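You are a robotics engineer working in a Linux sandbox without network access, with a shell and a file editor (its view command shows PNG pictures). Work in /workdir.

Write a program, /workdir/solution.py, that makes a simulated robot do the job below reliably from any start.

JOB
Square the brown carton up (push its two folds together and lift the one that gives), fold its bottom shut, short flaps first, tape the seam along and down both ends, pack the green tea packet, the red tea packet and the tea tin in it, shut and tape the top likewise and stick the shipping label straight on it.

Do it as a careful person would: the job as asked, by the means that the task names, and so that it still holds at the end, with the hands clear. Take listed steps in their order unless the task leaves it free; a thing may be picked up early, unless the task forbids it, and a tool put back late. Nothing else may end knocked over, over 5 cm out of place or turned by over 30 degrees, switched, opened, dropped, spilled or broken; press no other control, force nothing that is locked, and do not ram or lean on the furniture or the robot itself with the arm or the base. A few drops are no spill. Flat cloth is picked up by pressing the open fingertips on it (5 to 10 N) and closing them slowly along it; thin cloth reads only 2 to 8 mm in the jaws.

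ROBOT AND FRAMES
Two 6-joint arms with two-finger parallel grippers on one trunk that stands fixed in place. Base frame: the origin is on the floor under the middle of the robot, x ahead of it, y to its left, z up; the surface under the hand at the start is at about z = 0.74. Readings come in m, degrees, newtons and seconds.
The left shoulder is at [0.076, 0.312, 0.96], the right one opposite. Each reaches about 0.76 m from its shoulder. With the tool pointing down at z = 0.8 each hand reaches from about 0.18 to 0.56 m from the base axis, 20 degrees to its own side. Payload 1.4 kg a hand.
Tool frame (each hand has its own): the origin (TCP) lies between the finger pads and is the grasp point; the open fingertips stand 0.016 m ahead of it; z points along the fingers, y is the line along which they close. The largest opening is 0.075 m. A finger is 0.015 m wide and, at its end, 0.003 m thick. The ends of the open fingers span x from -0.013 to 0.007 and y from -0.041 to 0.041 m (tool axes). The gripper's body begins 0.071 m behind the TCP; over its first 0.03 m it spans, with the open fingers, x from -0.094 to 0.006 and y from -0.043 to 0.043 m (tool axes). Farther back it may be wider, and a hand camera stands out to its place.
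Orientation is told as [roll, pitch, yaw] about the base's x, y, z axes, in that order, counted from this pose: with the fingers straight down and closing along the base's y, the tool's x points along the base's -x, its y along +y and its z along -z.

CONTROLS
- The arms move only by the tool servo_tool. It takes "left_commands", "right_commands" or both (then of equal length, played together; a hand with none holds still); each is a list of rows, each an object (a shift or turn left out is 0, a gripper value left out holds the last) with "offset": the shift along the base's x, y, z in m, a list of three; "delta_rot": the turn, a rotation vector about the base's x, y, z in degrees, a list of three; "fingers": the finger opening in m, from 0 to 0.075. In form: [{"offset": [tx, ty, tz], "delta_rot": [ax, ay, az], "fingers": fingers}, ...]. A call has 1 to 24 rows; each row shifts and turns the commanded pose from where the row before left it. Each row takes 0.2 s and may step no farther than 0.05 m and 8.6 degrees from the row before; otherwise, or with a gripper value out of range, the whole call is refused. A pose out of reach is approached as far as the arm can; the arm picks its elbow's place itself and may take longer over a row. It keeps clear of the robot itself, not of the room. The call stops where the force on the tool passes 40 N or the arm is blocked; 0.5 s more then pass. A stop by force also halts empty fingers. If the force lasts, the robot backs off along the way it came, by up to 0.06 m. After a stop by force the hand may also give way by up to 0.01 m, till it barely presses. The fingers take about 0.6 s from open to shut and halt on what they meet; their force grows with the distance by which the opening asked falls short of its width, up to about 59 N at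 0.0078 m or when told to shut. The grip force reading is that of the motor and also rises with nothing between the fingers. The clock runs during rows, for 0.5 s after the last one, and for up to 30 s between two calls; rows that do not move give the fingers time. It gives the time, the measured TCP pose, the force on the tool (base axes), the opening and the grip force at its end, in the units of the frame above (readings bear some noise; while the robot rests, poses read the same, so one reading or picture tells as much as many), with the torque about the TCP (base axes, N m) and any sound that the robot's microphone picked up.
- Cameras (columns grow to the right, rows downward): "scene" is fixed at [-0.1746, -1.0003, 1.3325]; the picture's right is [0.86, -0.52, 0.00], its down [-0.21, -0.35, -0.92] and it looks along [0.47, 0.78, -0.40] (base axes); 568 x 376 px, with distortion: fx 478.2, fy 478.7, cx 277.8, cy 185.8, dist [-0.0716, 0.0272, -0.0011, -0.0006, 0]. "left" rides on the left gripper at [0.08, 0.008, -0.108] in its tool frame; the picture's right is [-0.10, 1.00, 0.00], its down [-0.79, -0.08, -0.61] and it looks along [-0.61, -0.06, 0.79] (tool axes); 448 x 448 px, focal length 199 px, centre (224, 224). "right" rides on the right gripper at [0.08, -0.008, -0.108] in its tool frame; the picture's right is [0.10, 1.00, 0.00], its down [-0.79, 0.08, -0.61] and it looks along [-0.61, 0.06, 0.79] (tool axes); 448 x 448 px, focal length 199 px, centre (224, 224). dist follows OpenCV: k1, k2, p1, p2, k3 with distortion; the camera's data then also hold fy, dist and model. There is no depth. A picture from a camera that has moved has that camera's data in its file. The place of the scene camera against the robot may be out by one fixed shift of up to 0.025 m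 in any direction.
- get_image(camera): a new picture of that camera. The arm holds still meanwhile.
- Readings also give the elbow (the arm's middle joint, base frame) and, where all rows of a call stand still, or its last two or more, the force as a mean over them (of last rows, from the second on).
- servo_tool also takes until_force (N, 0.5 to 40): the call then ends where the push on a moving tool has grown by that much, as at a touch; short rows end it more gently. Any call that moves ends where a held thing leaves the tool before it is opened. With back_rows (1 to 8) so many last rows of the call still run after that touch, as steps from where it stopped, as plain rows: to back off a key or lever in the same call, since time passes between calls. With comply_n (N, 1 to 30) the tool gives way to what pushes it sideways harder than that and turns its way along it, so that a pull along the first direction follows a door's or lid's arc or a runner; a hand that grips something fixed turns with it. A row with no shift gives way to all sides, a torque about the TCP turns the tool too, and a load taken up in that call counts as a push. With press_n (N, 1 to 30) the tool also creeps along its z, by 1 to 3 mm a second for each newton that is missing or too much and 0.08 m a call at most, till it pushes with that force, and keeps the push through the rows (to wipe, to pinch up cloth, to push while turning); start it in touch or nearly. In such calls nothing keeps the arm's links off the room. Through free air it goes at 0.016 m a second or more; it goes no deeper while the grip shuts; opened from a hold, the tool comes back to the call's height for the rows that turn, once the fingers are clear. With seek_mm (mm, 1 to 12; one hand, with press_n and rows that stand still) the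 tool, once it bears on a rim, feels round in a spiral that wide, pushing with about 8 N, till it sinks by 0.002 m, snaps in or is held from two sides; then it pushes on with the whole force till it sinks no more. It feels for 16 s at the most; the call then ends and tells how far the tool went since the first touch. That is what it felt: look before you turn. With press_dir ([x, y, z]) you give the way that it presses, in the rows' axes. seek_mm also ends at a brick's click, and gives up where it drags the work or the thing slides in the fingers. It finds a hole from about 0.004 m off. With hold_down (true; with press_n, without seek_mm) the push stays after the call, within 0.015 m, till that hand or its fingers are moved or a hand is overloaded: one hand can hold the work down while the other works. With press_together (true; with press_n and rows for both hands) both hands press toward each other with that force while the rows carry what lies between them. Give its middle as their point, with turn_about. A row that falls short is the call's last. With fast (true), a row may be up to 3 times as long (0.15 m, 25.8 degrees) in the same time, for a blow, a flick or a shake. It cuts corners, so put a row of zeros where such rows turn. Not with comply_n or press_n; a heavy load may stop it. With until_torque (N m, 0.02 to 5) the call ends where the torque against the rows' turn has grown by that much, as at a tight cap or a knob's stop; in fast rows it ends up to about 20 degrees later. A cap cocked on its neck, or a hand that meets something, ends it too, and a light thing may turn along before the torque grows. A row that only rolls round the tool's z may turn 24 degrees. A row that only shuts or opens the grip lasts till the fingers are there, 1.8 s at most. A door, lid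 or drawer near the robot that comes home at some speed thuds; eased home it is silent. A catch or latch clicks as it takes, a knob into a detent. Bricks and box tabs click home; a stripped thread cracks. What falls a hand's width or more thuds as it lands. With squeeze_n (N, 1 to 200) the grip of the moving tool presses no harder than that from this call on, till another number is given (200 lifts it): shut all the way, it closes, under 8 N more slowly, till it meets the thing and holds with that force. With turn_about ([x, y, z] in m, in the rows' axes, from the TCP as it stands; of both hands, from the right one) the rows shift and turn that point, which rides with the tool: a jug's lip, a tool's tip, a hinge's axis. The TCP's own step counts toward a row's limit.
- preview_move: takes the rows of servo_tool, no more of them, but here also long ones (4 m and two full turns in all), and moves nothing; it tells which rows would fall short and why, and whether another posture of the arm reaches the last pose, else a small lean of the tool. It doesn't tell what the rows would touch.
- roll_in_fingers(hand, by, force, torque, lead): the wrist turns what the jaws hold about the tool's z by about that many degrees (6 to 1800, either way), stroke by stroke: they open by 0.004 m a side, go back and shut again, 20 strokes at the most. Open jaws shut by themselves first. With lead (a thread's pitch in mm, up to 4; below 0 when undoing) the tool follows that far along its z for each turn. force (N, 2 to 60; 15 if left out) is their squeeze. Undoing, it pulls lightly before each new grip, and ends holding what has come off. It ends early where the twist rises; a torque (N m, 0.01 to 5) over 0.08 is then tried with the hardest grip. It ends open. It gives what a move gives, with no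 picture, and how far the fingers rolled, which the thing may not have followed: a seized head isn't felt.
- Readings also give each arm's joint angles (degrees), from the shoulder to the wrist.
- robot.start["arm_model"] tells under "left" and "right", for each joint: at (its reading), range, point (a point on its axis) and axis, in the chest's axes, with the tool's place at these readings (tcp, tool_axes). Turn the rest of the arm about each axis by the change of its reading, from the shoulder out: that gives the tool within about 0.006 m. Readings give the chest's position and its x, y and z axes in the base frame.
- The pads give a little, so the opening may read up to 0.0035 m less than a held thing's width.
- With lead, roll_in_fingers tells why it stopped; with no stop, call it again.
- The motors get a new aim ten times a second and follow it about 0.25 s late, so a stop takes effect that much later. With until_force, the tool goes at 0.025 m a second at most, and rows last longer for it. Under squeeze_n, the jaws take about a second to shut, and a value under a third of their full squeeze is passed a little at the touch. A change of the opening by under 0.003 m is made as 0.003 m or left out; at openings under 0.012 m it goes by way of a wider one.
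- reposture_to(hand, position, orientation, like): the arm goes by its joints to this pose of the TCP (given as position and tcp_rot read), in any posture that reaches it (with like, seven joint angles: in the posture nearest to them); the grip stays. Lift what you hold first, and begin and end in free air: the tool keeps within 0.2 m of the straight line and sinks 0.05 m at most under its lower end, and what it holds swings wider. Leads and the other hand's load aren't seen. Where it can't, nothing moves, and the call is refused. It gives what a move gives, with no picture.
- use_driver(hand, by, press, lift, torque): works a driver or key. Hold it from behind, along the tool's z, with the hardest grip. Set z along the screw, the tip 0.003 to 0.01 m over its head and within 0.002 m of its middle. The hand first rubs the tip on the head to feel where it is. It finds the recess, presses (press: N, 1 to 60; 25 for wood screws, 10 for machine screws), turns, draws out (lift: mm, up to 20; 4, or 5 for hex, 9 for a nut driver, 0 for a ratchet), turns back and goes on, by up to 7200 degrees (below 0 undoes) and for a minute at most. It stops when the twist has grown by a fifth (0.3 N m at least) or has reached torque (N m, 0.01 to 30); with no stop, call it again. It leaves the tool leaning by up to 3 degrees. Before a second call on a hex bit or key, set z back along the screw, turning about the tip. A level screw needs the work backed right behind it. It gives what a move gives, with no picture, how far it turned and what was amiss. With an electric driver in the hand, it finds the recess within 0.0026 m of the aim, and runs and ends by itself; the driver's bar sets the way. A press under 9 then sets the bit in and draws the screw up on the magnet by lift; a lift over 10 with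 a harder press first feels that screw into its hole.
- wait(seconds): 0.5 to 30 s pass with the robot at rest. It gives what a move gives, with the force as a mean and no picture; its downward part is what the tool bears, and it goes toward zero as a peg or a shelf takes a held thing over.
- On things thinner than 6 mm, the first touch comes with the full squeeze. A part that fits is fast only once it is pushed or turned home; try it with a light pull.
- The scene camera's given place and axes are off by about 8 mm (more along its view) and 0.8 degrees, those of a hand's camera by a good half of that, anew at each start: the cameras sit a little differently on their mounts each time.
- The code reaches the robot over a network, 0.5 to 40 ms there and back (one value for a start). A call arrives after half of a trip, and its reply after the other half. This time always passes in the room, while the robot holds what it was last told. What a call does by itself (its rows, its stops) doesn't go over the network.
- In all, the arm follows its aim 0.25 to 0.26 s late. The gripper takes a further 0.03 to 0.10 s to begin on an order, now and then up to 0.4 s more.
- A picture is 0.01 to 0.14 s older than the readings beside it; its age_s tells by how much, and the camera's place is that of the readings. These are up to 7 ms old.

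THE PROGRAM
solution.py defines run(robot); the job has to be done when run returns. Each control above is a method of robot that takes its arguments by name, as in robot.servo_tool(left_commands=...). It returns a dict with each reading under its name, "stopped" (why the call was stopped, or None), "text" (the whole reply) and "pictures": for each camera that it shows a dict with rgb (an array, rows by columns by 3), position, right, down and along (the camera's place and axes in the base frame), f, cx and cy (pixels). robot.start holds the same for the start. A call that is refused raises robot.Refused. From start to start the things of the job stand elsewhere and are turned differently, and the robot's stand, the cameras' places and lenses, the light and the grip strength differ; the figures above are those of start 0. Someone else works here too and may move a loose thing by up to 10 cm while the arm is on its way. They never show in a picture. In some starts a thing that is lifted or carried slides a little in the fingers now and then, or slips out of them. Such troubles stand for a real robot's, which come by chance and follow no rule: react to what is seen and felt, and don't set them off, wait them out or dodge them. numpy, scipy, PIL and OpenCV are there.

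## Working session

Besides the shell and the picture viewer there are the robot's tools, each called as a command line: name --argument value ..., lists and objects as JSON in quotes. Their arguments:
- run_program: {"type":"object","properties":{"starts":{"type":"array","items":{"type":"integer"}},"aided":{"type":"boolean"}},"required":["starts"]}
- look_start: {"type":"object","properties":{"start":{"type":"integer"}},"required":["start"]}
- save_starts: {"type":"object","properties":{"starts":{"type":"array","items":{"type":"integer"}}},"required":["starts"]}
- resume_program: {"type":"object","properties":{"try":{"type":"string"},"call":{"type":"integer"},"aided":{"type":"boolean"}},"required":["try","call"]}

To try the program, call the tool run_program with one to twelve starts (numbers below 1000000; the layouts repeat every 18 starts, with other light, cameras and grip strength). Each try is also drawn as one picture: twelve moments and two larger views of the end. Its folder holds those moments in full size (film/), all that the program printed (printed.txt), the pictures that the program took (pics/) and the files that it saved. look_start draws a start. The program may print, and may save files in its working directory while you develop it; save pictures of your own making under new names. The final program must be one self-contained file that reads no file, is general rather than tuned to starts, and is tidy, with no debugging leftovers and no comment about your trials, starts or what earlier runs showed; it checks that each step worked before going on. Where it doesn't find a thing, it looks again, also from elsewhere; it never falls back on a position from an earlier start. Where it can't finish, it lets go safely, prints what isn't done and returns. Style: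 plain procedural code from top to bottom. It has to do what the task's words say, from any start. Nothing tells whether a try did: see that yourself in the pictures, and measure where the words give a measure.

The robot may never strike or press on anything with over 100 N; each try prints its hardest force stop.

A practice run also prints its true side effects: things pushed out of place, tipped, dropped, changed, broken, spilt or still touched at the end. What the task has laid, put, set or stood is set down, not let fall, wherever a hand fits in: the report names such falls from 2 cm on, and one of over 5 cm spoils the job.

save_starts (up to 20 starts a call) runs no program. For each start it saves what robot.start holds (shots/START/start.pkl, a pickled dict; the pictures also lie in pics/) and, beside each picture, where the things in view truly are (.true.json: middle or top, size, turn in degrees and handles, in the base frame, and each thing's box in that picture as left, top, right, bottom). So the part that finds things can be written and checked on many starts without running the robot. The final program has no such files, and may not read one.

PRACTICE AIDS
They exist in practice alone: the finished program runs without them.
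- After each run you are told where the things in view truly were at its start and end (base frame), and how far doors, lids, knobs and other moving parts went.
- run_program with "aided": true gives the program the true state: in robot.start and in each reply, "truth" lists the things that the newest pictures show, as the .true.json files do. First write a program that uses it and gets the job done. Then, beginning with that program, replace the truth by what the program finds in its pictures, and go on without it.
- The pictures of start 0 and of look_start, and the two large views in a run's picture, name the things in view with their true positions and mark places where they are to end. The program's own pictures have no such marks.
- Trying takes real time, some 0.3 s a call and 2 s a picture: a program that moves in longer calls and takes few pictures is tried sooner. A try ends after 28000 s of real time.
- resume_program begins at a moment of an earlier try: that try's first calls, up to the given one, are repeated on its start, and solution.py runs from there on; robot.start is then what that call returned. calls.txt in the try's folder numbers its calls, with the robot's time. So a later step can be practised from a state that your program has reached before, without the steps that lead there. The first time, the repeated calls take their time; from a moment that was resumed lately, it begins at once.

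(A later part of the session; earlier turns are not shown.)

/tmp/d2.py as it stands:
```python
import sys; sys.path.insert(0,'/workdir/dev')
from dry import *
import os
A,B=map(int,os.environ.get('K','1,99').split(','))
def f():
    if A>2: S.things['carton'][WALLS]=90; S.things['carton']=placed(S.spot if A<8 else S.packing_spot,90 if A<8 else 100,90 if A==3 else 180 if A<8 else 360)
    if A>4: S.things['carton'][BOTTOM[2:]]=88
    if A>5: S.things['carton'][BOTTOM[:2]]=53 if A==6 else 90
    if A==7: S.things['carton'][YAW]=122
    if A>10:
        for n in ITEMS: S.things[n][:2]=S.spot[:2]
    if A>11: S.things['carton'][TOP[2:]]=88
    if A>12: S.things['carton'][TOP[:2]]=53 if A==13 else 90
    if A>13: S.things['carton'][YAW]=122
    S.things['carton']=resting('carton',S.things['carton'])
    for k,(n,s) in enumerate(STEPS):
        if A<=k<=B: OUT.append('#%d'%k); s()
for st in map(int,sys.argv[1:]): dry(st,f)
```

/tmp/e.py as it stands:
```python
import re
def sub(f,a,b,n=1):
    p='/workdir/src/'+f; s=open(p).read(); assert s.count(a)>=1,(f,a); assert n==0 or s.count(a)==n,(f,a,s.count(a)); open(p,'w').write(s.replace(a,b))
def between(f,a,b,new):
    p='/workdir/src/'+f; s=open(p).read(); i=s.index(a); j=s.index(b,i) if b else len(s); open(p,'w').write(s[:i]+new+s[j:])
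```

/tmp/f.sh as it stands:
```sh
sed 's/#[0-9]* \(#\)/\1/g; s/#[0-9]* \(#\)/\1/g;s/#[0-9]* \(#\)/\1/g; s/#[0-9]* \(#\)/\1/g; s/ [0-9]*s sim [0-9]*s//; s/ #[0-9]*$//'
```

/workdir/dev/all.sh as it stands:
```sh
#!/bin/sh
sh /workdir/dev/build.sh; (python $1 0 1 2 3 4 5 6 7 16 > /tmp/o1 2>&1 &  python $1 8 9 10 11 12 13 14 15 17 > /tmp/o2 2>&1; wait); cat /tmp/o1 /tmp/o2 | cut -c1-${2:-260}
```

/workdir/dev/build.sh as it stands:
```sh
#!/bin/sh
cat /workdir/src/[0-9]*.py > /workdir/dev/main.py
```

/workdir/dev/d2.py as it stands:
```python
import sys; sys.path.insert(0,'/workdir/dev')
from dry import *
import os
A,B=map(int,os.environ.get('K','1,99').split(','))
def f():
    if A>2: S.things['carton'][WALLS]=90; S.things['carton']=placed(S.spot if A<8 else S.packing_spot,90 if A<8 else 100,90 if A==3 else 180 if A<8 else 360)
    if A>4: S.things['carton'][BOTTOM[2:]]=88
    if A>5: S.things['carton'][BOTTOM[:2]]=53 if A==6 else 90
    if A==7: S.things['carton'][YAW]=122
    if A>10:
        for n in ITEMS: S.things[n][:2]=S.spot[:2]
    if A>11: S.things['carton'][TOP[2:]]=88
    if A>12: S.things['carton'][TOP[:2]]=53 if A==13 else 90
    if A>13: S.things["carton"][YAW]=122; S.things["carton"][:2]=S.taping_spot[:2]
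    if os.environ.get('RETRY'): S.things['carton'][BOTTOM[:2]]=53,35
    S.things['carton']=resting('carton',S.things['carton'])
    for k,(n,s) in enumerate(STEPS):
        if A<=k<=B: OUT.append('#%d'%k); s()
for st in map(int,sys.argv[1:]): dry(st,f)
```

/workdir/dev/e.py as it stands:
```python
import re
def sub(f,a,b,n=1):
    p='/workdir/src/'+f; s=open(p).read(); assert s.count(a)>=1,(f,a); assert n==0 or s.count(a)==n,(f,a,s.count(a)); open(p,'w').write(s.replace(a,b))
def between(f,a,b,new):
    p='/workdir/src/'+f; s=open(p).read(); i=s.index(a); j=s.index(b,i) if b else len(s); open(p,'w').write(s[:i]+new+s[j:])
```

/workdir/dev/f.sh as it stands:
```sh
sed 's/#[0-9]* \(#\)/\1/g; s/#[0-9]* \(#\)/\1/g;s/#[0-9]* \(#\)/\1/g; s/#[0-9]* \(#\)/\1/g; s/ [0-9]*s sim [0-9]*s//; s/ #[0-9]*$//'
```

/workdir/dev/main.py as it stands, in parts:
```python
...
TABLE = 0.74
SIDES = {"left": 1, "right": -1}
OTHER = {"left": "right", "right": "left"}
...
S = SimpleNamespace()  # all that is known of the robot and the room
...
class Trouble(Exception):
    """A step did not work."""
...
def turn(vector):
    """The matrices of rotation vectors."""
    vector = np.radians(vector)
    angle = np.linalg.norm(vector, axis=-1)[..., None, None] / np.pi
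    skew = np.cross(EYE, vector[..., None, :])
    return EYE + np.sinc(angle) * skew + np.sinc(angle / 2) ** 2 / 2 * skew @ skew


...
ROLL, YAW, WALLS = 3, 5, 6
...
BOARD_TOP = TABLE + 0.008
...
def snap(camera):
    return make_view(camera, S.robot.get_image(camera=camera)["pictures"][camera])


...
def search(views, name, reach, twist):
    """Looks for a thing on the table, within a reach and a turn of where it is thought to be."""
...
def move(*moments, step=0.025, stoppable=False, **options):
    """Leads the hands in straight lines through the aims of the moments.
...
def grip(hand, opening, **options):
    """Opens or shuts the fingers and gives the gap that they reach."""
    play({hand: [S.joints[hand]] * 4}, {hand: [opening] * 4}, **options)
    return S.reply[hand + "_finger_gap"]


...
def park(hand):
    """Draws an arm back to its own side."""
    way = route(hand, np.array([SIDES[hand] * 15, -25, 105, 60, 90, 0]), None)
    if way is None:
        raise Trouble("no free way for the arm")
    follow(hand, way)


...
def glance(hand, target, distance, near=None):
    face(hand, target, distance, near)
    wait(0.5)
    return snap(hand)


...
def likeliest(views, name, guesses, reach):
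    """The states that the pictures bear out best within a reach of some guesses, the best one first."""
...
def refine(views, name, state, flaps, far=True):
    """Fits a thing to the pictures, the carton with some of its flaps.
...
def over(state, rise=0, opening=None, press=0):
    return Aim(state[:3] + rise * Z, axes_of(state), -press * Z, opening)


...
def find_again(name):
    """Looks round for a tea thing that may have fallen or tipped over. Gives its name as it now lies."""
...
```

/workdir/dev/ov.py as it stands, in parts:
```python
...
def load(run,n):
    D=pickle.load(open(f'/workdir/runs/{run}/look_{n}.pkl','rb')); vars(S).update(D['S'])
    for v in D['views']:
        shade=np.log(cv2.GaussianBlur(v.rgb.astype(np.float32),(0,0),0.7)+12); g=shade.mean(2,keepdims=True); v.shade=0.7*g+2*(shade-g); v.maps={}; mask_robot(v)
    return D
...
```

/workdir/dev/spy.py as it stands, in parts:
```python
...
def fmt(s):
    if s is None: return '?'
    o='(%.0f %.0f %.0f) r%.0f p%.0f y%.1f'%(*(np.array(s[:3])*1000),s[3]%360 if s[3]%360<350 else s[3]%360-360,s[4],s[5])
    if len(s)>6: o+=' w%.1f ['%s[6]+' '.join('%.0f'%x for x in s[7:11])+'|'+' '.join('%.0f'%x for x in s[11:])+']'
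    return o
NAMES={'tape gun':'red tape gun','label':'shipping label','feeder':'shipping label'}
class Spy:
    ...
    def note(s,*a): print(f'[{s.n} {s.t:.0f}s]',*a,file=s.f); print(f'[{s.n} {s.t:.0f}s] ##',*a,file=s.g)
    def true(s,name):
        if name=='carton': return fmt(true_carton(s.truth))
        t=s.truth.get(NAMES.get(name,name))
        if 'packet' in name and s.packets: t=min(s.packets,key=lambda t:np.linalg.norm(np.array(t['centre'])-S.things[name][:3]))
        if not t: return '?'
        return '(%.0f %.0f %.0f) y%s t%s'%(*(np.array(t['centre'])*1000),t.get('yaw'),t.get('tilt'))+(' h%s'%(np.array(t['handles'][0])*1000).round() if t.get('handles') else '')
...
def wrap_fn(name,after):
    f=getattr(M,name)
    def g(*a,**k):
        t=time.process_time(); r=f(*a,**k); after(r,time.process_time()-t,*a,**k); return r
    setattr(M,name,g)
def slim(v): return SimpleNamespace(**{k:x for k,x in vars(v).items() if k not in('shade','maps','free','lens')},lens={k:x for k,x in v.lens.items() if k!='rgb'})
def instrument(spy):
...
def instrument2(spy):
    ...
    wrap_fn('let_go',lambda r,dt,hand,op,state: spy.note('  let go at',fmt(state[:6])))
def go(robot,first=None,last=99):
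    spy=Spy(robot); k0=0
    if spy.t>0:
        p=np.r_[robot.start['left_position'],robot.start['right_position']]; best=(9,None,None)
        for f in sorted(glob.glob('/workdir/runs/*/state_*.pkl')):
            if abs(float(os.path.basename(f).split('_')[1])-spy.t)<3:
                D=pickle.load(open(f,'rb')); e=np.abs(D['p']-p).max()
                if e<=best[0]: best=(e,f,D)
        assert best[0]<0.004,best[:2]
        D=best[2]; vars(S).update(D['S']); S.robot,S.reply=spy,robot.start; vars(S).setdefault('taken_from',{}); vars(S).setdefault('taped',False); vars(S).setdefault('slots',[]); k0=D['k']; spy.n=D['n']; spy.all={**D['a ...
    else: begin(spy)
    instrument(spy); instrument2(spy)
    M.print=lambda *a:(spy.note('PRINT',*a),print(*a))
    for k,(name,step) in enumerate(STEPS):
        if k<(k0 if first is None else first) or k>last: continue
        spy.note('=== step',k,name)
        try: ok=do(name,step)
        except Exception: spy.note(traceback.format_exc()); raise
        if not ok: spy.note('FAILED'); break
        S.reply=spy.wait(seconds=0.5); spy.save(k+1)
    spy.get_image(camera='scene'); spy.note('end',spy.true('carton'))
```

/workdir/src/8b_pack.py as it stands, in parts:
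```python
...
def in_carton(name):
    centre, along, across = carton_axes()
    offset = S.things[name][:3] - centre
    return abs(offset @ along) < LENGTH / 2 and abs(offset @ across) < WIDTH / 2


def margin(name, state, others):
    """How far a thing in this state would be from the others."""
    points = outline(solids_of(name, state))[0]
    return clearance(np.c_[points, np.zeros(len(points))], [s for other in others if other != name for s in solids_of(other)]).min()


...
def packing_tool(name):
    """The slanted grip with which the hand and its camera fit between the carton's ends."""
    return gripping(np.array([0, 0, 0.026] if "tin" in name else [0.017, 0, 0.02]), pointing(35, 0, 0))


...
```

```bash
cd /workdir && cat > dev/fa.py <<'E'
"""find_again on pickled looks: fa.py run:look ..."""
import sys,time; sys.path.insert(0,'/workdir/dev')
from ov import *
import main as M
M.park=lambda h:None
_r=M.refine; LOG=[]
def r2(views,name,*a):
    r=_r(views,name,*a); LOG.append('%s %.2f/%.1f %s'%('T' if 'tipped' in name else 'U',r[0],r[1]*1000,spy.fmt(r[2]))); return r
M.refine=r2
for a in sys.argv[1:]:
    D=load(*a.split(':')); V=D['views']; name=D['a'][0]; LOG.clear(); t=time.time()
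    hv=[v for v in V if v.camera!='scene'] or V
    M.glance=lambda h,*a: hv[0] if h=='left' else hv[-1]; M.snap=lambda c:V[0]
    S.things[name][:2]+=[0.07,-0.05]
    try: res=M.find_again(name)
    except Trouble as e: res=e
    print(a,name,'->',res,'|',' | '.join(LOG),'%.0fs'%(time.time()-t))
E
python dev/fa.py $(for n in 457 462 488 527 537 564 598 609 624 628 663; do echo 079_start100:$n; done) 2>&1 | cut -c1-250
```

```text
079_start100:457 green tea packet -> green tea packet | U 0.70/0.6 (327 190 747) r0 p0 y-4.7 | T 0.34/0.6 (323 192 747) r0 p0 y0.1 3s
079_start100:462 green tea packet -> green tea packet | U 0.73/0.5 (326 190 747) r0 p0 y-4.3 | T 0.42/0.6 (323 187 745) r0 p0 y-4.4 3s
079_start100:488 green tea packet -> tipped green tea packet | U 0.21/1.1 (323 -84 741) r0 p0 y149.6 | T 0.34/0.6 (306 -75 743) r0 p0 y-27.4 | U 0.43/0.5 (316 -77 740) r0 p0 y157.0 | T 0.44/0.5 (305 -76 743) r0 p0 y-25.6 7s
079_start100:527 green tea packet -> green tea packet | U 0.58/0.7 (458 -317 747) r0 p0 y99.2 | T 0.38/0.9 (451 -317 749) r0 p0 y-79.8 3s
079_start100:537 red tea packet -> red tea packet | U 0.73/0.4 (313 29 747) r0 p0 y-4.4 | T 0.41/0.5 (312 29 748) r0 p0 y-10.0 3s
079_start100:564 red tea packet -> red tea packet | U 0.64/0.6 (321 -78 738) r0 p0 y155.2 | T 0.39/0.7 (307 -76 738) r0 p0 y152.2 2s
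079_start100:598 red tea packet -> red tea packet | U 0.65/1.0 (443 -211 750) r0 p0 y-81.1 | T 0.37/1.5 (444 -219 749) r0 p0 y-74.7 2s
079_start100:609 tea tin -> tea tin | U 0.73/0.8 (320 109 746) r0 p0 y0.0 | T 0.34/1.0 (320 114 745) r0 p0 y59.0 1s
079_start100:624 tea tin -> tea tin | U 0.58/0.6 (315 40 748) r0 p0 y0.0 | T 0.26/0.9 (318 42 749) r0 p0 y209.5 1s
079_start100:628 tea tin -> tea tin | U 0.70/0.8 (317 43 746) r0 p0 y0.0 | T 0.27/1.1 (316 39 745) r0 p0 y150.6 2s
079_start100:663 tea tin -> tea tin | U 0.49/1.2 (401 -340 747) r0 p0 y0.0 | T 0.41/1.0 (407 -347 748) r0 p0 y-57.7 1s
```

```bash
cd /workdir && python - <<'E'
import sys; sys.path.insert(0,'/workdir/dev')
from e import *
between('8b_pack.py','def find_again(name):','def packing_tool(name):','''def fit_anywhere(views, name, place):
    """Fits a tea thing to the pictures, wherever round a place one of them shows it. Gives what `refine` gives."""
    guesses = []
    for view in views:
        S.things[name] = state = np.r_[place[:2], BOARD_TOP, 0, 0, 0]
        search([view], name, 0.22, 90 * (name != "tea tin"))
        if margin(name, state, ["tea board"]) > 0.002 and not in_carton(name):
            state[2] = TABLE
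        guesses += [state + yaw * np.eye(6)[YAW] for yaw in range(0, 180, 180 if name == "tea tin" else 30)]
    fits = [refine(views, name, state, (), False) for state in likeliest(views, name, guesses, (0.025, 0.025))]
    del S.things[name]
    return max(fits, key=lambda result: result[0])


def find_again(name):
    """Looks round for a tea thing that may have fallen or tipped over. Gives its name as it now lies."""
    item, last, views = name.removeprefix("tipped "), S.things[name], []
    for place in (last[:3], S.things["carton"][:3]):
        for hand in SIDES:
            park(OTHER[hand])
            views.append(glance(hand, place, 0.33))
        views.append(snap("scene"))
        del S.things[name]
        fits = {shape: fit_anywhere(views, shape, place) for shape in (item, "tipped " + item)}
        shape = max(fits, key=lambda shape: fits[shape][0])
        found, unsure, state = fits[shape]
        if found > 0.4 and unsure < 0.008:
            S.things[shape] = state
            return shape
        S.things[name] = last
    raise Trouble(f"the {item} was not found")


''')
E
sh dev/build.sh; sed -i "s/print(a,name,'->',res,'|',' | '.join(LOG)/print(a,name,'->',res,'|',' | '.join([max([l for l in LOG if l[0]==c],key=lambda l:l[2:6]) for c in 'UT'])/" dev/fa.py
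python dev/fa.py $(for n in 457 462 488 527 537 564 598 609 624 628 663; do echo 079_start100:$n; done) 2>&1 | cut -c1-250
```

```text
079_start100:457 green tea packet -> green tea packet | U 0.72/0.5 (326 190 747) r0 p0 y-4.6 | T 0.42/0.6 (323 188 746) r0 p0 y-3.9 5s
079_start100:462 green tea packet -> green tea packet | U 0.74/0.5 (326 190 747) r0 p0 y-4.3 | T 0.41/0.6 (323 187 745) r0 p0 y-4.4 4s
079_start100:488 green tea packet -> green tea packet | U 0.75/0.5 (320 -77 738) r0 p0 y154.7 | T 0.52/0.6 (312 -80 737) r0 p0 y-25.3 4s
079_start100:527 green tea packet -> green tea packet | U 0.58/0.7 (458 -317 747) r0 p0 y-81.1 | T 0.44/0.7 (451 -313 748) r0 p0 y97.9 4s
079_start100:537 red tea packet -> red tea packet | U 0.73/0.4 (313 29 747) r0 p0 y-4.4 | T 0.41/0.5 (312 29 748) r0 p0 y-9.9 4s
079_start100:564 red tea packet -> red tea packet | U 0.65/0.6 (321 -78 738) r0 p0 y155.2 | T 0.53/0.6 (307 -77 737) r0 p0 y155.4 4s
079_start100:598 red tea packet -> red tea packet | U 0.71/0.7 (441 -195 749) r0 p0 y98.9 | T 0.52/1.4 (439 -219 747) r0 p0 y-81.2 3s
079_start100:609 tea tin -> tea tin | U 0.73/0.8 (320 109 746) r0 p0 y0.0 | T 0.35/1.0 (320 115 746) r0 p0 y58.4 2s
079_start100:624 tea tin -> tea tin | U 0.63/0.7 (317 42 745) r0 p0 y0.0 | T 0.28/1.1 (311 42 748) r0 p0 y38.4 2s
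079_start100:628 tea tin -> tea tin | U 0.74/0.8 (317 42 746) r0 p0 y0.0 | T 0.32/1.0 (315 45 746) r0 p0 y58.8 2s
079_start100:663 tea tin -> tea tin | U 0.48/1.2 (401 -340 747) r0 p0 y0.0 | T 0.42/1.5 (406 -344 749) r0 p0 y-60.7 2s
```

```bash
cd /workdir && python - <<'E'
s=open('dev/spy.py').read()
s=s.replace("def go(robot,first=None,last=99):",'''def inject(spy):
    top=[t for t in spy.start.get('truth',[]) if 'inside top' in t['name'] or t['name']=='tea tin']
    tin=[t for t in spy.start.get('truth',[]) if t['name']=='tea tin']
    if tin and tin[0]['centre'][1]<-0.02: spy.note('no injection'); return
    rng=np.random.default_rng(int(abs(spy.start['left_position'][0])*1e5+abs(spy.start['right_position'][1])*1e5)); done=set(); f=M.follow
    if rng.random()<0.6: done.add('tape gun')
    def follow2(hand,way,opening=None):
        name=S.carried.get(hand)
        if not name or name=='label' or name.removeprefix('tipped ') in done: return f(hand,way,opening)
        if name=='tape gun' and len(S.slots)==4: return f(hand,way,opening)
        done.add(name.removeprefix('tipped ')); cg=M.check_grips; how='moving'
        if name!='tape gun' and rng.random()<0.6:
            for ang in rng.permutation([60,-60]).tolist()+[40,-40]:
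                a=S.aim[hand]
                try: M.move({hand:a._replace(point=a.point+0.03*Z,axes=a.axes@turn(ang*X))},step=0.015); how='tilt%d'%ang; break
                except Trouble as e:
                    if 'cannot reach' not in str(e): raise
        cg(); M.check_grips=lambda:None
        try:
            if how=='moving':
                _play=M.play
                def play2(paths,openings,**o):
                    rows=paths[hand]; k=max(1,int(rng.uniform(0.1,0.3 if name=='tape gun' else 0.55)*len(rows))); rows=rows[:k+3]; M.play=_play
                    _play({hand:rows},{hand:[None]*k+[0.075]*(len(rows)-k)}); raise StopIteration
                M.play=play2
                try: f(hand,way,opening)
                except StopIteration: pass
            else: M.grip(hand,0.075)
            M.grip(hand,0)
        finally: M.check_grips=cg
        spy.note('INJECTED',name,how); S.opening[hand]=0.05; cg()
    M.follow=follow2
    wrap_fn('fit_anywhere',lambda r,dt,views,name,place: spy.note('  anywhere',name,'%.2f %.1f'%(r[0],r[1]*1000),fmt(r[2]),'cpu%.0f'%dt))
    g=M.fit_anywhere
    def keep(views,name,place):
        if 'tipped' not in name: pickle.dump(dict(S={a:b for a,b in vars(S).items() if a not in('robot','reply','views')},views=[slim(v) for v in views],a=(name,place),truth=spy.truth),open(f'look_any{spy.n}.pkl','wb'))
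        return g(views,name,place)
    M.fit_anywhere=keep
    wrap_fn('find_again',lambda r,dt,name: spy.note('  FOUND',r,fmt(S.things[r]),'TRUE',spy.true(r)))
def go(robot,first=None,last=99,drops=False):''')
s=s.replace("    instrument(spy); instrument2(spy)\n","    instrument(spy); instrument2(spy)\n    if drops: inject(spy)\n")
s=s.replace("t=s.truth.get(NAMES.get(name,name))","name0=name; t=s.truth.get(NAMES.get(name,name.removeprefix('tipped ')))")
open('dev/spy.py','w').write(s)
E
printf "import sys; sys.path.insert(0,'/workdir/dev')\nimport spy\ndef run(robot): spy.go(robot,drops=True)\n" > dev/wrapper_drops.py
K=8,10 timeout 560 sh dev/all.sh dev/d2.py 300 | sh dev/f.sh | cut -c1-220
```

```text
0 spot [420. -96.] #8 RELAY[340. -11. -10.]
1 spot [ 420. -197.]
2 spot [420. -93.] #8 RELAY[536. -28. -25.]
3 spot [ 420. -186.]
4 spot [ 480. -297.]
5 spot [ 420. -103.] #8 RELAY[353. -38. -10.]
6 spot [ 420. -246.]
7 spot [ 370. -141.] #8 RELAY[392. -56. -10.] #9 RELAY[392. -56. -10.]
16 spot [414. -97.] #8 RELAY[345. -32. -10.]
8 spot [ 420. -103.] #8 RELAY[357. -18. -10.]
9 spot [ 425. -229.] #8 take:c28{1l:feeder1(b22) 2l:feeder-6(b22)} take:l[sp12 room1 arm264] creep:l[sp19 room-6 arm278] grip:l[sp21 room-7 arm288] pick_up:l[sp12 room-8 arm264] RELAY[385. -94. -10.] #9 take:c15{2l:feede
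10 spot [ 412. -166.] #8 RELAY[321. -81. -25.] #9 RELAY[321. -81. -25.]
11 spot [ 424. -148.] #8 RELAY[504. -63. -10.]
12 spot [ 420. -195.] #8 RELAY[ 361. -110.  -10.]
13 spot [ 382. -191.] #8 RELAY[347. -91. -10.] #9 RELAY[327. -91. -10.]
14 spot [ 439. -161.] #8 RELAY[399. -76. -10.]
15 spot [ 420. -143.] #8 RELAY[344. -78. -10.] #9 set_down:l[sp39 room95 arm0] RELAY[344. -78. -10.]
17 spot [ 419. -111.] #8 RELAY[345. -11. -10.] #9 take:c16{}
```

```bash
cd /workdir && cp dev/wrapper_drops.py solution.py && python -c "import solution" && python -m pyflakes dev/main.py 2>/dev/null | head
```

```text
(no output)
```

run_program --starts '[112,130,126,127,129,131,132,133,134,136,139,140]' --aided true

```text
start 112: the program ran to its end; ended at 685 s after 436 calls; force stops 0; side effects: order gun is still touched; picture: runs/081_start112/film.png
truly, at the start (base frame, m): tea packet middle [0.468, 0.041, 0.768], turned -87.0 degrees; brown carton inside top [0.496, -0.276, 0.818], turned -103.0 degrees; tea packet middle [0.476, -0.121, 0.768], turned -87.0 degrees; tea tin middle [0.472, -0.04, 0.768], turned -87.0 degrees; shipping label middle [0.642, -0.032, 0.823], turned -87.0 degrees; brown carton left bottom flap middle [0.463, -0.238, 0.748], turned to 0.0 degrees (shut 90.0, open 0.0); brown carton front bottom flap middle [0.453, -0.266, 0.742], turned to 0.0 degrees (shut 90.0, open 0.0); brown carton back bottom flap middle [0.42, -0.413, 0.751], turned to 0.0 degrees (shut 90.0, open 0.0); brown carton left wall middle [0.546, -0.257, 0.748], turned to 2.0 degrees (shut 90.0, open 0.0); brown carton right bottom flap middle [0.417, -0.443, 0.744], turned to -0.0 degrees (shut 90.0, open 0.0); brown carton back wall middle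 [0.506, -0.432, 0.751], turned to 178.0 degrees (shut 90.0, open 0.0); brown carton right wall middle [0.5, -0.462, 0.744], turned to 2.0 degrees (shut 90.0, open 0.0); brown carton left top flap middle [0.629, -0.275, 0.748], turned to 0.0 degrees (shut 90.0, open 0.0); parts board middle [0.572, -0.035, 0.744], turned -87.0 degrees; brown carton front top flap middle [0.626, -0.305, 0.742], turned to 0.0 degrees (shut 90.0, open 0.0); tea towel middle [0.579, 0.196, 0.768], its own corners [[0.587, 0.295, 0.749], [0.687, 0.252, 0.745], [0.643, 0.196, 0.775], [0.463, 0.204, 0.745]], 17% lying open
truly, at the end (base frame, m): brown carton middle [0.429, -0.354, 0.866], turned -52.0 degrees; tea packet middle [0.468, 0.041, 0.768], turned -87.0 degrees; brown carton inside top [0.489, -0.306, 0.911], turned -52.0 degrees; tea packet middle [0.48, -0.117, 0.768], turned -89.0 degrees; tea tin middle [0.472, -0.04, 0.768], turned -87.0 degrees; shipping label middle [0.642, -0.032, 0.823], turned -87.0 degrees; red tape gun middle [0.591, -0.442, 1.127], turned -48.0 degrees; brown carton left bottom flap middle [0.447, -0.252, 0.913], turned to 89.8 degrees (shut 90.0, open 0.0); brown carton left wall middle [0.424, -0.222, 0.866], turned to 89.9 degrees (shut 90.0, open 0.0); brown carton back bottom flap middle [0.52, -0.282, 0.917], turned to 89.8 degrees (shut 90.0, open 0.0); brown carton front bottom flap middle [0.459, -0.33, 0.917], turned to 90.1 degrees (shut 90.0, open 0.0); brown carton back wall middle [0.55, -0.259, 0.866], turned to 90.1 degrees (shut 90.0, open 0.0); brown carton left top flap middle [0.424, -0.222, 0.781], turned to 0.6 degrees (shut 90.0, open 0.0); brown carton right wall middle [0.555, -0.39, 0.866], turned to 89.9 degrees (shut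 90.0, open 0.0); brown carton front top flap middle [0.429, -0.354, 0.778], turned to -0.1 degrees (shut 90.0, open 0.0); brown carton right top flap middle [0.555, -0.391, 0.781], turned to 0.0 degrees (shut 90.0, open 0.0)
truly, parts that move: brown carton left bottom flap turns from 90 (shut) to 0 (open) degrees: 0 at the start, 0 to 119.1 on the way, 89.8 at the end; brown carton front bottom flap turns from 90 (shut) to 0 (open) degrees: 0 at the start, 0 to 90.9 on the way, 90.1 at the end; brown carton back bottom flap turns from 90 (shut) to 0 (open) degrees: 0 at the start, -1.7 to 90.3 on the way, 89.8 at the end; brown carton left wall turns from 90 (shut) to 0 (open) degrees: 2 at the start, 2 to 135.1 on the way, 89.9 at the end; brown carton right bottom flap turns from 90 (shut) to 0 (open) degrees: -0 at the start, -0 to 135.2 on the way, 89.8 at the end; brown carton back wall turns from 90 (shut) to 0 (open) degrees: 178 at the start, 45 to 178 on the way, 90.1 at the end; brown carton right wall turns from 90 (shut) to 0 (open) degrees: 2 at the start, 2 to 135.1 on the way, 89.9 at the end; brown carton left top flap turns from 90 (shut) to 0 (open) degrees: 0 at the start, 0 to 0.6 on the way, 0.6 at the end
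Could not tape the bottom: the tape does not run in one piece from the near end.
Could not tape the bottom: the right hand cannot reach.
Could not tape the bottom: the right hand cannot reach.

start 130: the program ran to its end; ended at 747 s after 476 calls; force stops 0; side effects: order gun is still touched; picture: runs/081_start130/film.png
truly, at the start (base frame, m): tea packet middle [0.468, 0.041, 0.768], turned -87.0 degrees; brown carton inside top [0.496, -0.276, 0.818], turned -103.0 degrees; tea packet middle [0.476, -0.121, 0.768], turned -87.0 degrees; tea tin middle [0.472, -0.04, 0.768], turned -87.0 degrees; shipping label middle [0.642, -0.032, 0.823], turned -87.0 degrees; brown carton left bottom flap middle [0.463, -0.238, 0.748], turned to 0.0 degrees (shut 90.0, open 0.0); brown carton front bottom flap middle [0.453, -0.266, 0.742], turned to 0.0 degrees (shut 90.0, open 0.0); brown carton back bottom flap middle [0.42, -0.413, 0.751], turned to 0.0 degrees (shut 90.0, open 0.0); brown carton left wall middle [0.546, -0.257, 0.748], turned to 2.0 degrees (shut 90.0, open 0.0); brown carton right bottom flap middle [0.417, -0.443, 0.744], turned to -0.0 degrees (shut 90.0, open 0.0); brown carton back wall middle [0.506, -0.432, 0.751], turned to 178.0 degrees (shut 90.0, open 0.0); tea towel middle [0.579, 0.196, 0.768], its own corners [[0.587, 0.295, 0.749], [0.687, 0.252, 0.745], [0.643, 0.196, 0.775], [0.463, 0.204, 0.745]], 17% lying open; washing tub middle [0.596, 0.215, 0.77], turned -90.0 degrees; brown carton right wall middle [0.5, -0.462, 0.744], turned to 2.0 degrees (shut 90.0, open 0.0); brown carton left top flap middle [0.629, -0.275, 0.748], turned to 0.0 degrees (shut 90.0, open 0.0); brown carton front top flap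 middle [0.626, -0.305, 0.742], turned to 0.0 degrees (shut 90.0, open 0.0)
truly, at the end (base frame, m): brown carton middle [0.441, -0.353, 0.866], turned -47.0 degrees; tea packet middle [0.468, 0.041, 0.768], turned -87.0 degrees; brown carton inside top [0.497, -0.301, 0.911], turned -47.0 degrees; tea packet middle [0.48, -0.118, 0.768], turned -87.0 degrees; tea tin middle [0.472, -0.04, 0.768], turned -87.0 degrees; shipping label middle [0.642, -0.032, 0.823], turned -87.0 degrees; brown carton left bottom flap middle [0.451, -0.254, 0.913], turned to 89.9 degrees (shut 90.0, open 0.0); red tape gun middle [0.613, -0.429, 1.133], turned -41.0 degrees; brown carton left wall middle [0.426, -0.225, 0.866], turned to 87.6 degrees (shut 90.0, open 0.0); brown carton front bottom flap middle [0.469, -0.327, 0.917], turned to 90.2 degrees (shut 90.0, open 0.0); brown carton back bottom flap middle [0.529, -0.279, 0.917], turned to 89.9 degrees (shut 90.0, open 0.0); brown carton back wall middle [0.557, -0.253, 0.866], turned to 92.4 degrees (shut 90.0, open 0.0); brown carton right bottom flap middle [0.547, -0.352, 0.913], turned to 89.9 degrees (shut 90.0, open 0.0); brown carton left top flap middle [0.427, -0.226, 0.782], turned to 1.4 degrees (shut 90.0, open 0.0); brown carton front top flap middle [0.441, -0.353, 0.778], turned to 1.0 degrees (shut 90.0, open 0.0); brown carton right wall middle [0.572, -0.381, 0.866], turned to 87.6 degrees (shut 90.0, open 0.0)
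truly, parts that move: brown carton left bottom flap turns from 90 (shut) to 0 (open) degrees: 0 at the start, -2.5 to 119.1 on the way, 89.9 at the end; brown carton front bottom flap turns from 90 (shut) to 0 (open) degrees: 0 at the start, -2.3 to 90.6 on the way, 90.2 at the end; brown carton back bottom flap turns from 90 (shut) to 0 (open) degrees: 0 at the start, -4.9 to 90.3 on the way, 89.9 at the end; brown carton left wall turns from 90 (shut) to 0 (open) degrees: 2 at the start, 2 to 135.1 on the way, 87.6 at the end; brown carton right bottom flap turns from 90 (shut) to 0 (open) degrees: -0 at the start, -0.6 to 132.8 on the way, 89.9 at the end; brown carton back wall turns from 90 (shut) to 0 (open) degrees: 178 at the start, 45 to 178 on the way, 92.4 at the end; brown carton right wall turns from 90 (shut) to 0 (open) degrees: 2 at the start, 2 to 135.1 on the way, 87.6 at the end; brown carton left top flap turns from 90 (shut) to 0 (open) degrees: 0 at the start, 0 to 2.7 on the way, 1.4 at the end
Could not turn its bottom up: the carton slipped from between the hands.
Could not tape the bottom: the tape does not run in one piece from the near end.
Could not tape the bottom: the right hand cannot reach.
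Could not tape the bottom: the right hand cannot reach.

start 126: the program ran to its end; ended at 890 s after 561 calls; force stops 0; side effects: tea packet was let fall 4 cm into its place; picture: runs/081_start126/film.png
truly, at the start (base frame, m): brown carton middle [0.43, -0.141, 0.742], turned -91.0 degrees; tea packet middle [0.379, 0.246, 0.768], turned -91.0 degrees; brown carton inside top [0.385, -0.141, 0.818], turned -91.0 degrees; tea packet middle [0.376, 0.084, 0.768], turned -91.0 degrees; tea tin middle [0.378, 0.165, 0.768], turned -91.0 degrees; shipping label middle [0.548, 0.162, 0.823], turned -91.0 degrees; brown carton left bottom flap middle [0.345, -0.11, 0.748], turned to 0.0 degrees (shut 90.0, open 0.0); brown carton front bottom flap middle [0.341, -0.14, 0.742], turned to 0.0 degrees (shut 90.0, open 0.0); brown carton left wall middle [0.43, -0.111, 0.748], turned to 2.0 degrees (shut 90.0, open 0.0); parts board middle [0.478, 0.163, 0.744], turned -91.0 degrees; brown carton back bottom flap middle [0.339, -0.29, 0.751], turned to 0.0 degrees (shut 90.0, open 0.0); brown carton left top flap middle [0.515, -0.112, 0.748], turned to 0.0 degrees (shut 90.0, open 0.0); label feeder middle [0.574, 0.162, 0.785], turned -91.0 degrees; brown carton front top flap middle [0.519, -0.143, 0.742], turned to 0.0 degrees (shut 90.0, open 0.0); brown carton back wall middle [0.427, -0.291, 0.751], turned to 178.0 degrees (shut 90.0, open 0.0); tea towel middle [0.479, 0.396, 0.768], its own corners [[0.487, 0.495, 0.749], [0.587, 0.453, 0.745], [0.543, 0.396, 0.775], [0.363, 0.404, 0.745]], 17% lying open
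truly, at the end (base frame, m): brown carton middle [0.493, -0.189, 0.792], turned -82.0 degrees; tea packet middle [0.372, 0.113, 0.808], turned -105.0 degrees; tea packet middle [0.369, 0.093, 0.768], turned -89.0 degrees; brown carton back top flap middle [0.342, -0.216, 0.882], turned to 1.0 degrees (shut 90.0, open 0.0); brown carton back wall middle [0.341, -0.216, 0.793], turned to 92.4 degrees (shut 90.0, open 0.0); brown carton right top flap middle [0.432, -0.308, 0.878], turned to 0.6 degrees (shut 90.0, open 0.0); brown carton left top flap middle [0.403, -0.097, 0.878], turned to -0.0 degrees (shut 90.0, open 0.0); brown carton right wall middle [0.431, -0.309, 0.793], turned to 87.6 degrees (shut 90.0, open 0.0); brown carton back bottom flap middle [0.379, -0.211, 0.742], turned to 89.8 degrees (shut 90.0, open 0.0); brown carton front top flap middle [0.493, -0.189, 0.881], turned to 0.5 degrees (shut 90.0, open 0.0); red tape gun middle [0.503, -0.511, 0.777], turned 25.0 degrees; parts board middle [0.5, -0.509, 0.744], turned -81.0 degrees
truly, parts that move: brown carton left bottom flap turns from 90 (shut) to 0 (open) degrees: 0 at the start, 0 to 132.7 on the way, 89.8 at the end; brown carton front bottom flap turns from 90 (shut) to 0 (open) degrees: 0 at the start, -0.6 to 90.5 on the way, 90.2 at the end; brown carton left wall turns from 90 (shut) to 0 (open) degrees: 2 at the start, 2 to 135.1 on the way, 87.6 at the end; brown carton back bottom flap turns from 90 (shut) to 0 (open) degrees: 0 at the start, -3.8 to 90.3 on the way, 89.8 at the end; brown carton left top flap turns from 90 (shut) to 0 (open) degrees: 0 at the start, 0 to 0 on the way, -0 at the end; brown carton front top flap turns from 90 (shut) to 0 (open) degrees: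 0 at the start, -3.7 to 6.6 on the way, 0.5 at the end; brown carton back wall turns from 90 (shut) to 0 (open) degrees: 178 at the start, 45 to 178 on the way, 92.4 at the end; brown carton right bottom flap turns from 90 (shut) to 0 (open) degrees: -0 at the start, -0 to 134.1 on the way, 89.8 at the end
Could not pack the green tea packet: the green tea packet slipped out of the fingers.
Could not pack the green tea packet: something is in the left hand's way.
Could not pack the green tea packet: the green tea packet was not found.

start 127: the program ran to its end; ended at 1477 s after 969 calls; force stops 0; side effects: none; picture: runs/081_start127/film.png
truly, at the start (base frame, m): tea packet middle [0.346, 0.146, 0.768], turned -90.0 degrees; brown carton inside top [0.386, -0.206, 0.818], turned -76.0 degrees; tea packet middle [0.346, -0.016, 0.768], turned -90.0 degrees; tea tin middle [0.346, 0.065, 0.768], turned -90.0 degrees; shipping label middle [0.516, 0.065, 0.823], turned -90.0 degrees; brown carton left bottom flap middle [0.339, -0.187, 0.748], turned to 0.0 degrees (shut 90.0, open 0.0); brown carton left wall middle [0.421, -0.166, 0.748], turned to 2.0 degrees (shut 90.0, open 0.0); brown carton front bottom flap middle [0.343, -0.217, 0.742], turned to 0.1 degrees (shut 90.0, open 0.0); brown carton left top flap middle [0.504, -0.145, 0.748], turned to 0.0 degrees (shut 90.0, open 0.0); brown carton front top flap middle [0.515, -0.173, 0.742], turned to 0.1 degrees (shut 90.0, open 0.0); brown carton back bottom flap middle [0.38, -0.362, 0.751], turned to 0.0 degrees (shut 90.0, open 0.0); brown carton back wall middle [0.466, -0.34, 0.751], turned to 178.0 degrees (shut 90.0, open 0.0); brown carton right bottom flap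 middle [0.391, -0.39, 0.744], turned to -0.0 degrees (shut 90.0, open 0.0); brown carton right wall middle [0.473, -0.369, 0.744], turned to 2.0 degrees (shut 90.0, open 0.0); brown carton back top flap middle [0.552, -0.318, 0.751], turned to 0.0 degrees (shut 90.0, open 0.0); brown carton right top flap middle [0.556, -0.348, 0.744], turned to -0.0 degrees (shut 90.0, open 0.0)
truly, at the end (base frame, m): brown carton middle [0.488, -0.185, 0.792], turned -56.0 degrees; shipping label middle [0.45, -0.214, 0.845], turned -147.0 degrees; brown carton back top flap middle [0.394, -0.253, 0.843], turned to 90.2 degrees (shut 90.0, open 0.0); brown carton right top flap middle [0.463, -0.287, 0.839], turned to 89.9 degrees (shut 90.0, open 0.0); brown carton back wall middle [0.362, -0.274, 0.792], turned to 91.3 degrees (shut 90.0, open 0.0); brown carton left top flap middle [0.387, -0.173, 0.839], turned to 89.9 degrees (shut 90.0, open 0.0); brown carton front top flap middle [0.456, -0.207, 0.843], turned to 90.2 degrees (shut 90.0, open 0.0); brown carton right wall middle [0.485, -0.318, 0.792], turned to 88.7 degrees (shut 90.0, open 0.0); tea towel middle [0.429, 0.296, 0.768], its own corners [[0.437, 0.395, 0.749], [0.537, 0.352, 0.745], [0.493, 0.296, 0.775], [0.313, 0.304, 0.745]], 17% lying open; brown carton back bottom flap middle [0.394, -0.253, 0.742], turned to 90.0 degrees (shut 90.0, open 0.0); brown carton left wall middle [0.365, -0.141, 0.792], turned to 88.7 degrees (shut 90.0, open 0.0); washing tub middle [0.446, 0.315, 0.77], turned -90.0 degrees; red tape gun middle [0.435, -0.589, 0.777], turned -1.0 degrees; parts board middle [0.438, -0.597, 0.744], turned -91.0 degrees
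truly, parts that move: brown carton left bottom flap turns from 90 (shut) to 0 (open) degrees: 0 at the start, 0 to 133.3 on the way, 89.7 at the end; brown carton left wall turns from 90 (shut) to 0 (open) degrees: 2 at the start, 2 to 135.1 on the way, 88.7 at the end; brown carton front bottom flap turns from 90 (shut) to 0 (open) degrees: 0.1 at the start, 0.1 to 90.7 on the way, 90 at the end; brown carton left top flap turns from 90 (shut) to 0 (open) degrees: 0 at the start, 0 to 131 on the way, 89.9 at the end; brown carton front top flap turns from 90 (shut) to 0 (open) degrees: 0.1 at the start, -3.1 to 90.3 on the way, 90.2 at the end; brown carton back bottom flap turns from 90 (shut) to 0 (open) degrees: 0 at the start, -3.6 to 90.3 on the way, 90 at the end; brown carton back wall turns from 90 (shut) to 0 (open) degrees: 178 at the start, 45 to 178 on the way, 91.3 at the end; brown carton right bottom flap turns from 90 (shut) to 0 (open) degrees: -0 at the start, -0 to 131.8 on the way, 89.8 at the end
Could not pack the green tea packet: the green tea packet slipped out of the fingers.
Could not pack the red tea packet: the red tea packet slipped out of the fingers.
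Could not pack the red tea packet: the red tea packet slipped out of the fingers.
Could not pack the tea tin: the tea tin slipped out of the fingers.

start 129: the program ran to its end; ended at 1321 s after 871 calls; force stops 0; side effects: none; picture: runs/081_start129/film.png
truly, at the start (base frame, m): tea packet middle [0.346, 0.146, 0.768], turned -90.0 degrees; brown carton inside top [0.353, -0.206, 0.818], turned -82.0 degrees; tea packet middle [0.346, -0.016, 0.768], turned -90.0 degrees; tea tin middle [0.346, 0.065, 0.768], turned -90.0 degrees; shipping label middle [0.516, 0.065, 0.823], turned -90.0 degrees; brown carton left bottom flap middle [0.309, -0.182, 0.748], turned to 0.0 degrees (shut 90.0, open 0.0); brown carton front bottom flap middle [0.31, -0.212, 0.742], turned to 0.0 degrees (shut 90.0, open 0.0); brown carton left wall middle [0.393, -0.17, 0.748], turned to 2.0 degrees (shut 90.0, open 0.0); tea towel middle [0.429, 0.296, 0.768], its own corners [[0.437, 0.395, 0.749], [0.537, 0.352, 0.745], [0.493, 0.296, 0.775], [0.313, 0.304, 0.745]], 17% lying open; washing tub middle [0.446, 0.315, 0.77], turned -90.0 degrees; brown carton back bottom flap middle [0.33, -0.361, 0.751], turned to 0.0 degrees (shut 90.0, open 0.0); brown carton left top flap middle [0.478, -0.159, 0.748], turned to 0.0 degrees (shut 90.0, open 0.0); brown carton back wall middle [0.418, -0.349, 0.751], turned to 178.0 degrees (shut 90.0, open 0.0); brown carton front top flap middle [0.486, -0.188, 0.742], turned to 0.0 degrees (shut 90.0, open 0.0); brown carton right bottom flap middle [0.338, -0.39, 0.744], turned to -0.0 degrees (shut 90.0, open 0.0); brown carton right wall middle [0.422, -0.379, 0.744], turned to 2.0 degrees (shut 90.0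, open 0.0)
truly, at the end (base frame, m): brown carton middle [0.487, -0.198, 0.792], turned -59.0 degrees; tea packet middle [0.483, -0.266, 0.773], turned -59.0 degrees; tea tin middle [0.439, -0.311, 0.768], turned -176.0 degrees; shipping label middle [0.516, 0.065, 0.823], turned -90.0 degrees; brown carton left top flap middle [0.389, -0.18, 0.84], turned to 88.8 degrees (shut 90.0, open 0.0); brown carton front top flap middle [0.461, -0.214, 0.866], turned to 53.0 degrees (shut 90.0, open 0.0); brown carton back top flap middle [0.384, -0.267, 0.866], turned to 52.9 degrees (shut 90.0, open 0.0); brown carton left wall middle [0.368, -0.148, 0.792], turned to 87.5 degrees (shut 90.0, open 0.0); brown carton right top flap middle [0.456, -0.3, 0.84], turned to 88.8 degrees (shut 90.0, open 0.0); brown carton back wall middle [0.358, -0.282, 0.792], turned to 92.5 degrees (shut 90.0, open 0.0); red tape gun middle [0.461, -0.646, 0.777], turned 33.0 degrees; parts board middle [0.443, -0.609, 0.744], turned -86.0 degrees; brown carton back bottom flap middle [0.391, -0.263, 0.742], turned to 90.0 degrees (shut 90.0, open 0.0); brown carton right wall middle [0.477, -0.332, 0.792], turned to 87.5 degrees (shut 90.0, open 0.0); brown carton right bottom flap middle [0.456, -0.3, 0.745], turned to 89.7 degrees (shut 90.0, open 0.0); parts board middle [0.446, 0.065, 0.744], turned -90.0 degrees
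truly, parts that move: brown carton left bottom flap turns from 90 (shut) to 0 (open) degrees: 0 at the start, -1.2 to 135.4 on the way, 89.7 at the end; brown carton front bottom flap turns from 90 (shut) to 0 (open) degrees: 0 at the start, 0 to 90.6 on the way, 90 at the end; brown carton left wall turns from 90 (shut) to 0 (open) degrees: 2 at the start, 2 to 135.1 on the way, 87.5 at the end; brown carton back bottom flap turns from 90 (shut) to 0 (open) degrees: 0 at the start, -3.9 to 90.3 on the way, 90 at the end; brown carton left top flap turns from 90 (shut) to 0 (open) degrees: 0 at the start, -1 to 132 on the way, 88.8 at the end; brown carton back wall turns from 90 (shut) to 0 (open) degrees: 178 at the start, 45 to 178 on the way, 92.5 at the end; brown carton front top flap turns from 90 (shut) to 0 (open) degrees: 0 at the start, -4.1 to 90.3 on the way, 53 at the end; brown carton right bottom flap turns from 90 (shut) to 0 (open) degrees: -0 at the start, -0.3 to 132.8 on the way, 89.7 at the end
Could not pack the green tea packet: the green tea packet slipped out of the fingers.
Could not pack the red tea packet: the red tea packet slipped out of the fingers.
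Could not pack the tea tin: the tea tin slipped out of the fingers.
Could not tape the top: the tape gun slipped out of the fingers.
Could not tape the top: the right hand cannot reach.
Could not tape the top: the right hand cannot reach.

start 131: the program ran to its end; ended at 1485 s after 986 calls; force stops 0; side effects: none; picture: runs/081_start131/film.png
truly, at the start (base frame, m): tea packet middle [0.38, 0.232, 0.768], turned -90.0 degrees; brown carton inside top [0.45, -0.124, 0.818], turned -83.0 degrees; tea packet middle [0.38, 0.07, 0.768], turned -90.0 degrees; tea tin middle [0.38, 0.151, 0.768], turned -90.0 degrees; shipping label middle [0.55, 0.151, 0.823], turned -90.0 degrees; brown carton left bottom flap middle [0.407, -0.099, 0.748], turned to 0.0 degrees (shut 90.0, open 0.0); parts board middle [0.48, 0.151, 0.744], turned -90.0 degrees; brown carton front bottom flap middle [0.407, -0.129, 0.742], turned to 0.0 degrees (shut 90.0, open 0.0); label feeder middle [0.576, 0.151, 0.785], turned -90.0 degrees; brown carton left wall middle [0.491, -0.089, 0.748], turned to 2.0 degrees (shut 90.0, open 0.0); brown carton back bottom flap middle [0.424, -0.278, 0.751], turned to 0.0 degrees (shut 90.0, open 0.0); tea towel middle [0.479, 0.396, 0.768], its own corners [[0.487, 0.495, 0.749], [0.587, 0.452, 0.745], [0.543, 0.396, 0.775], [0.363, 0.404, 0.745]], 17% lying open; brown carton right bottom flap middle [0.431, -0.307, 0.744], turned to -0.0 degrees (shut 90.0, open 0.0); brown carton left top flap middle [0.576, -0.079, 0.748], turned to 0.0 degrees (shut 90.0, open 0.0); washing tub middle [0.496, 0.415, 0.77], turned -90.0 degrees; brown carton back wall middle [0.512, -0.267, 0.751], turned to 178.0 degrees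 (shut 90.0, open 0.0)
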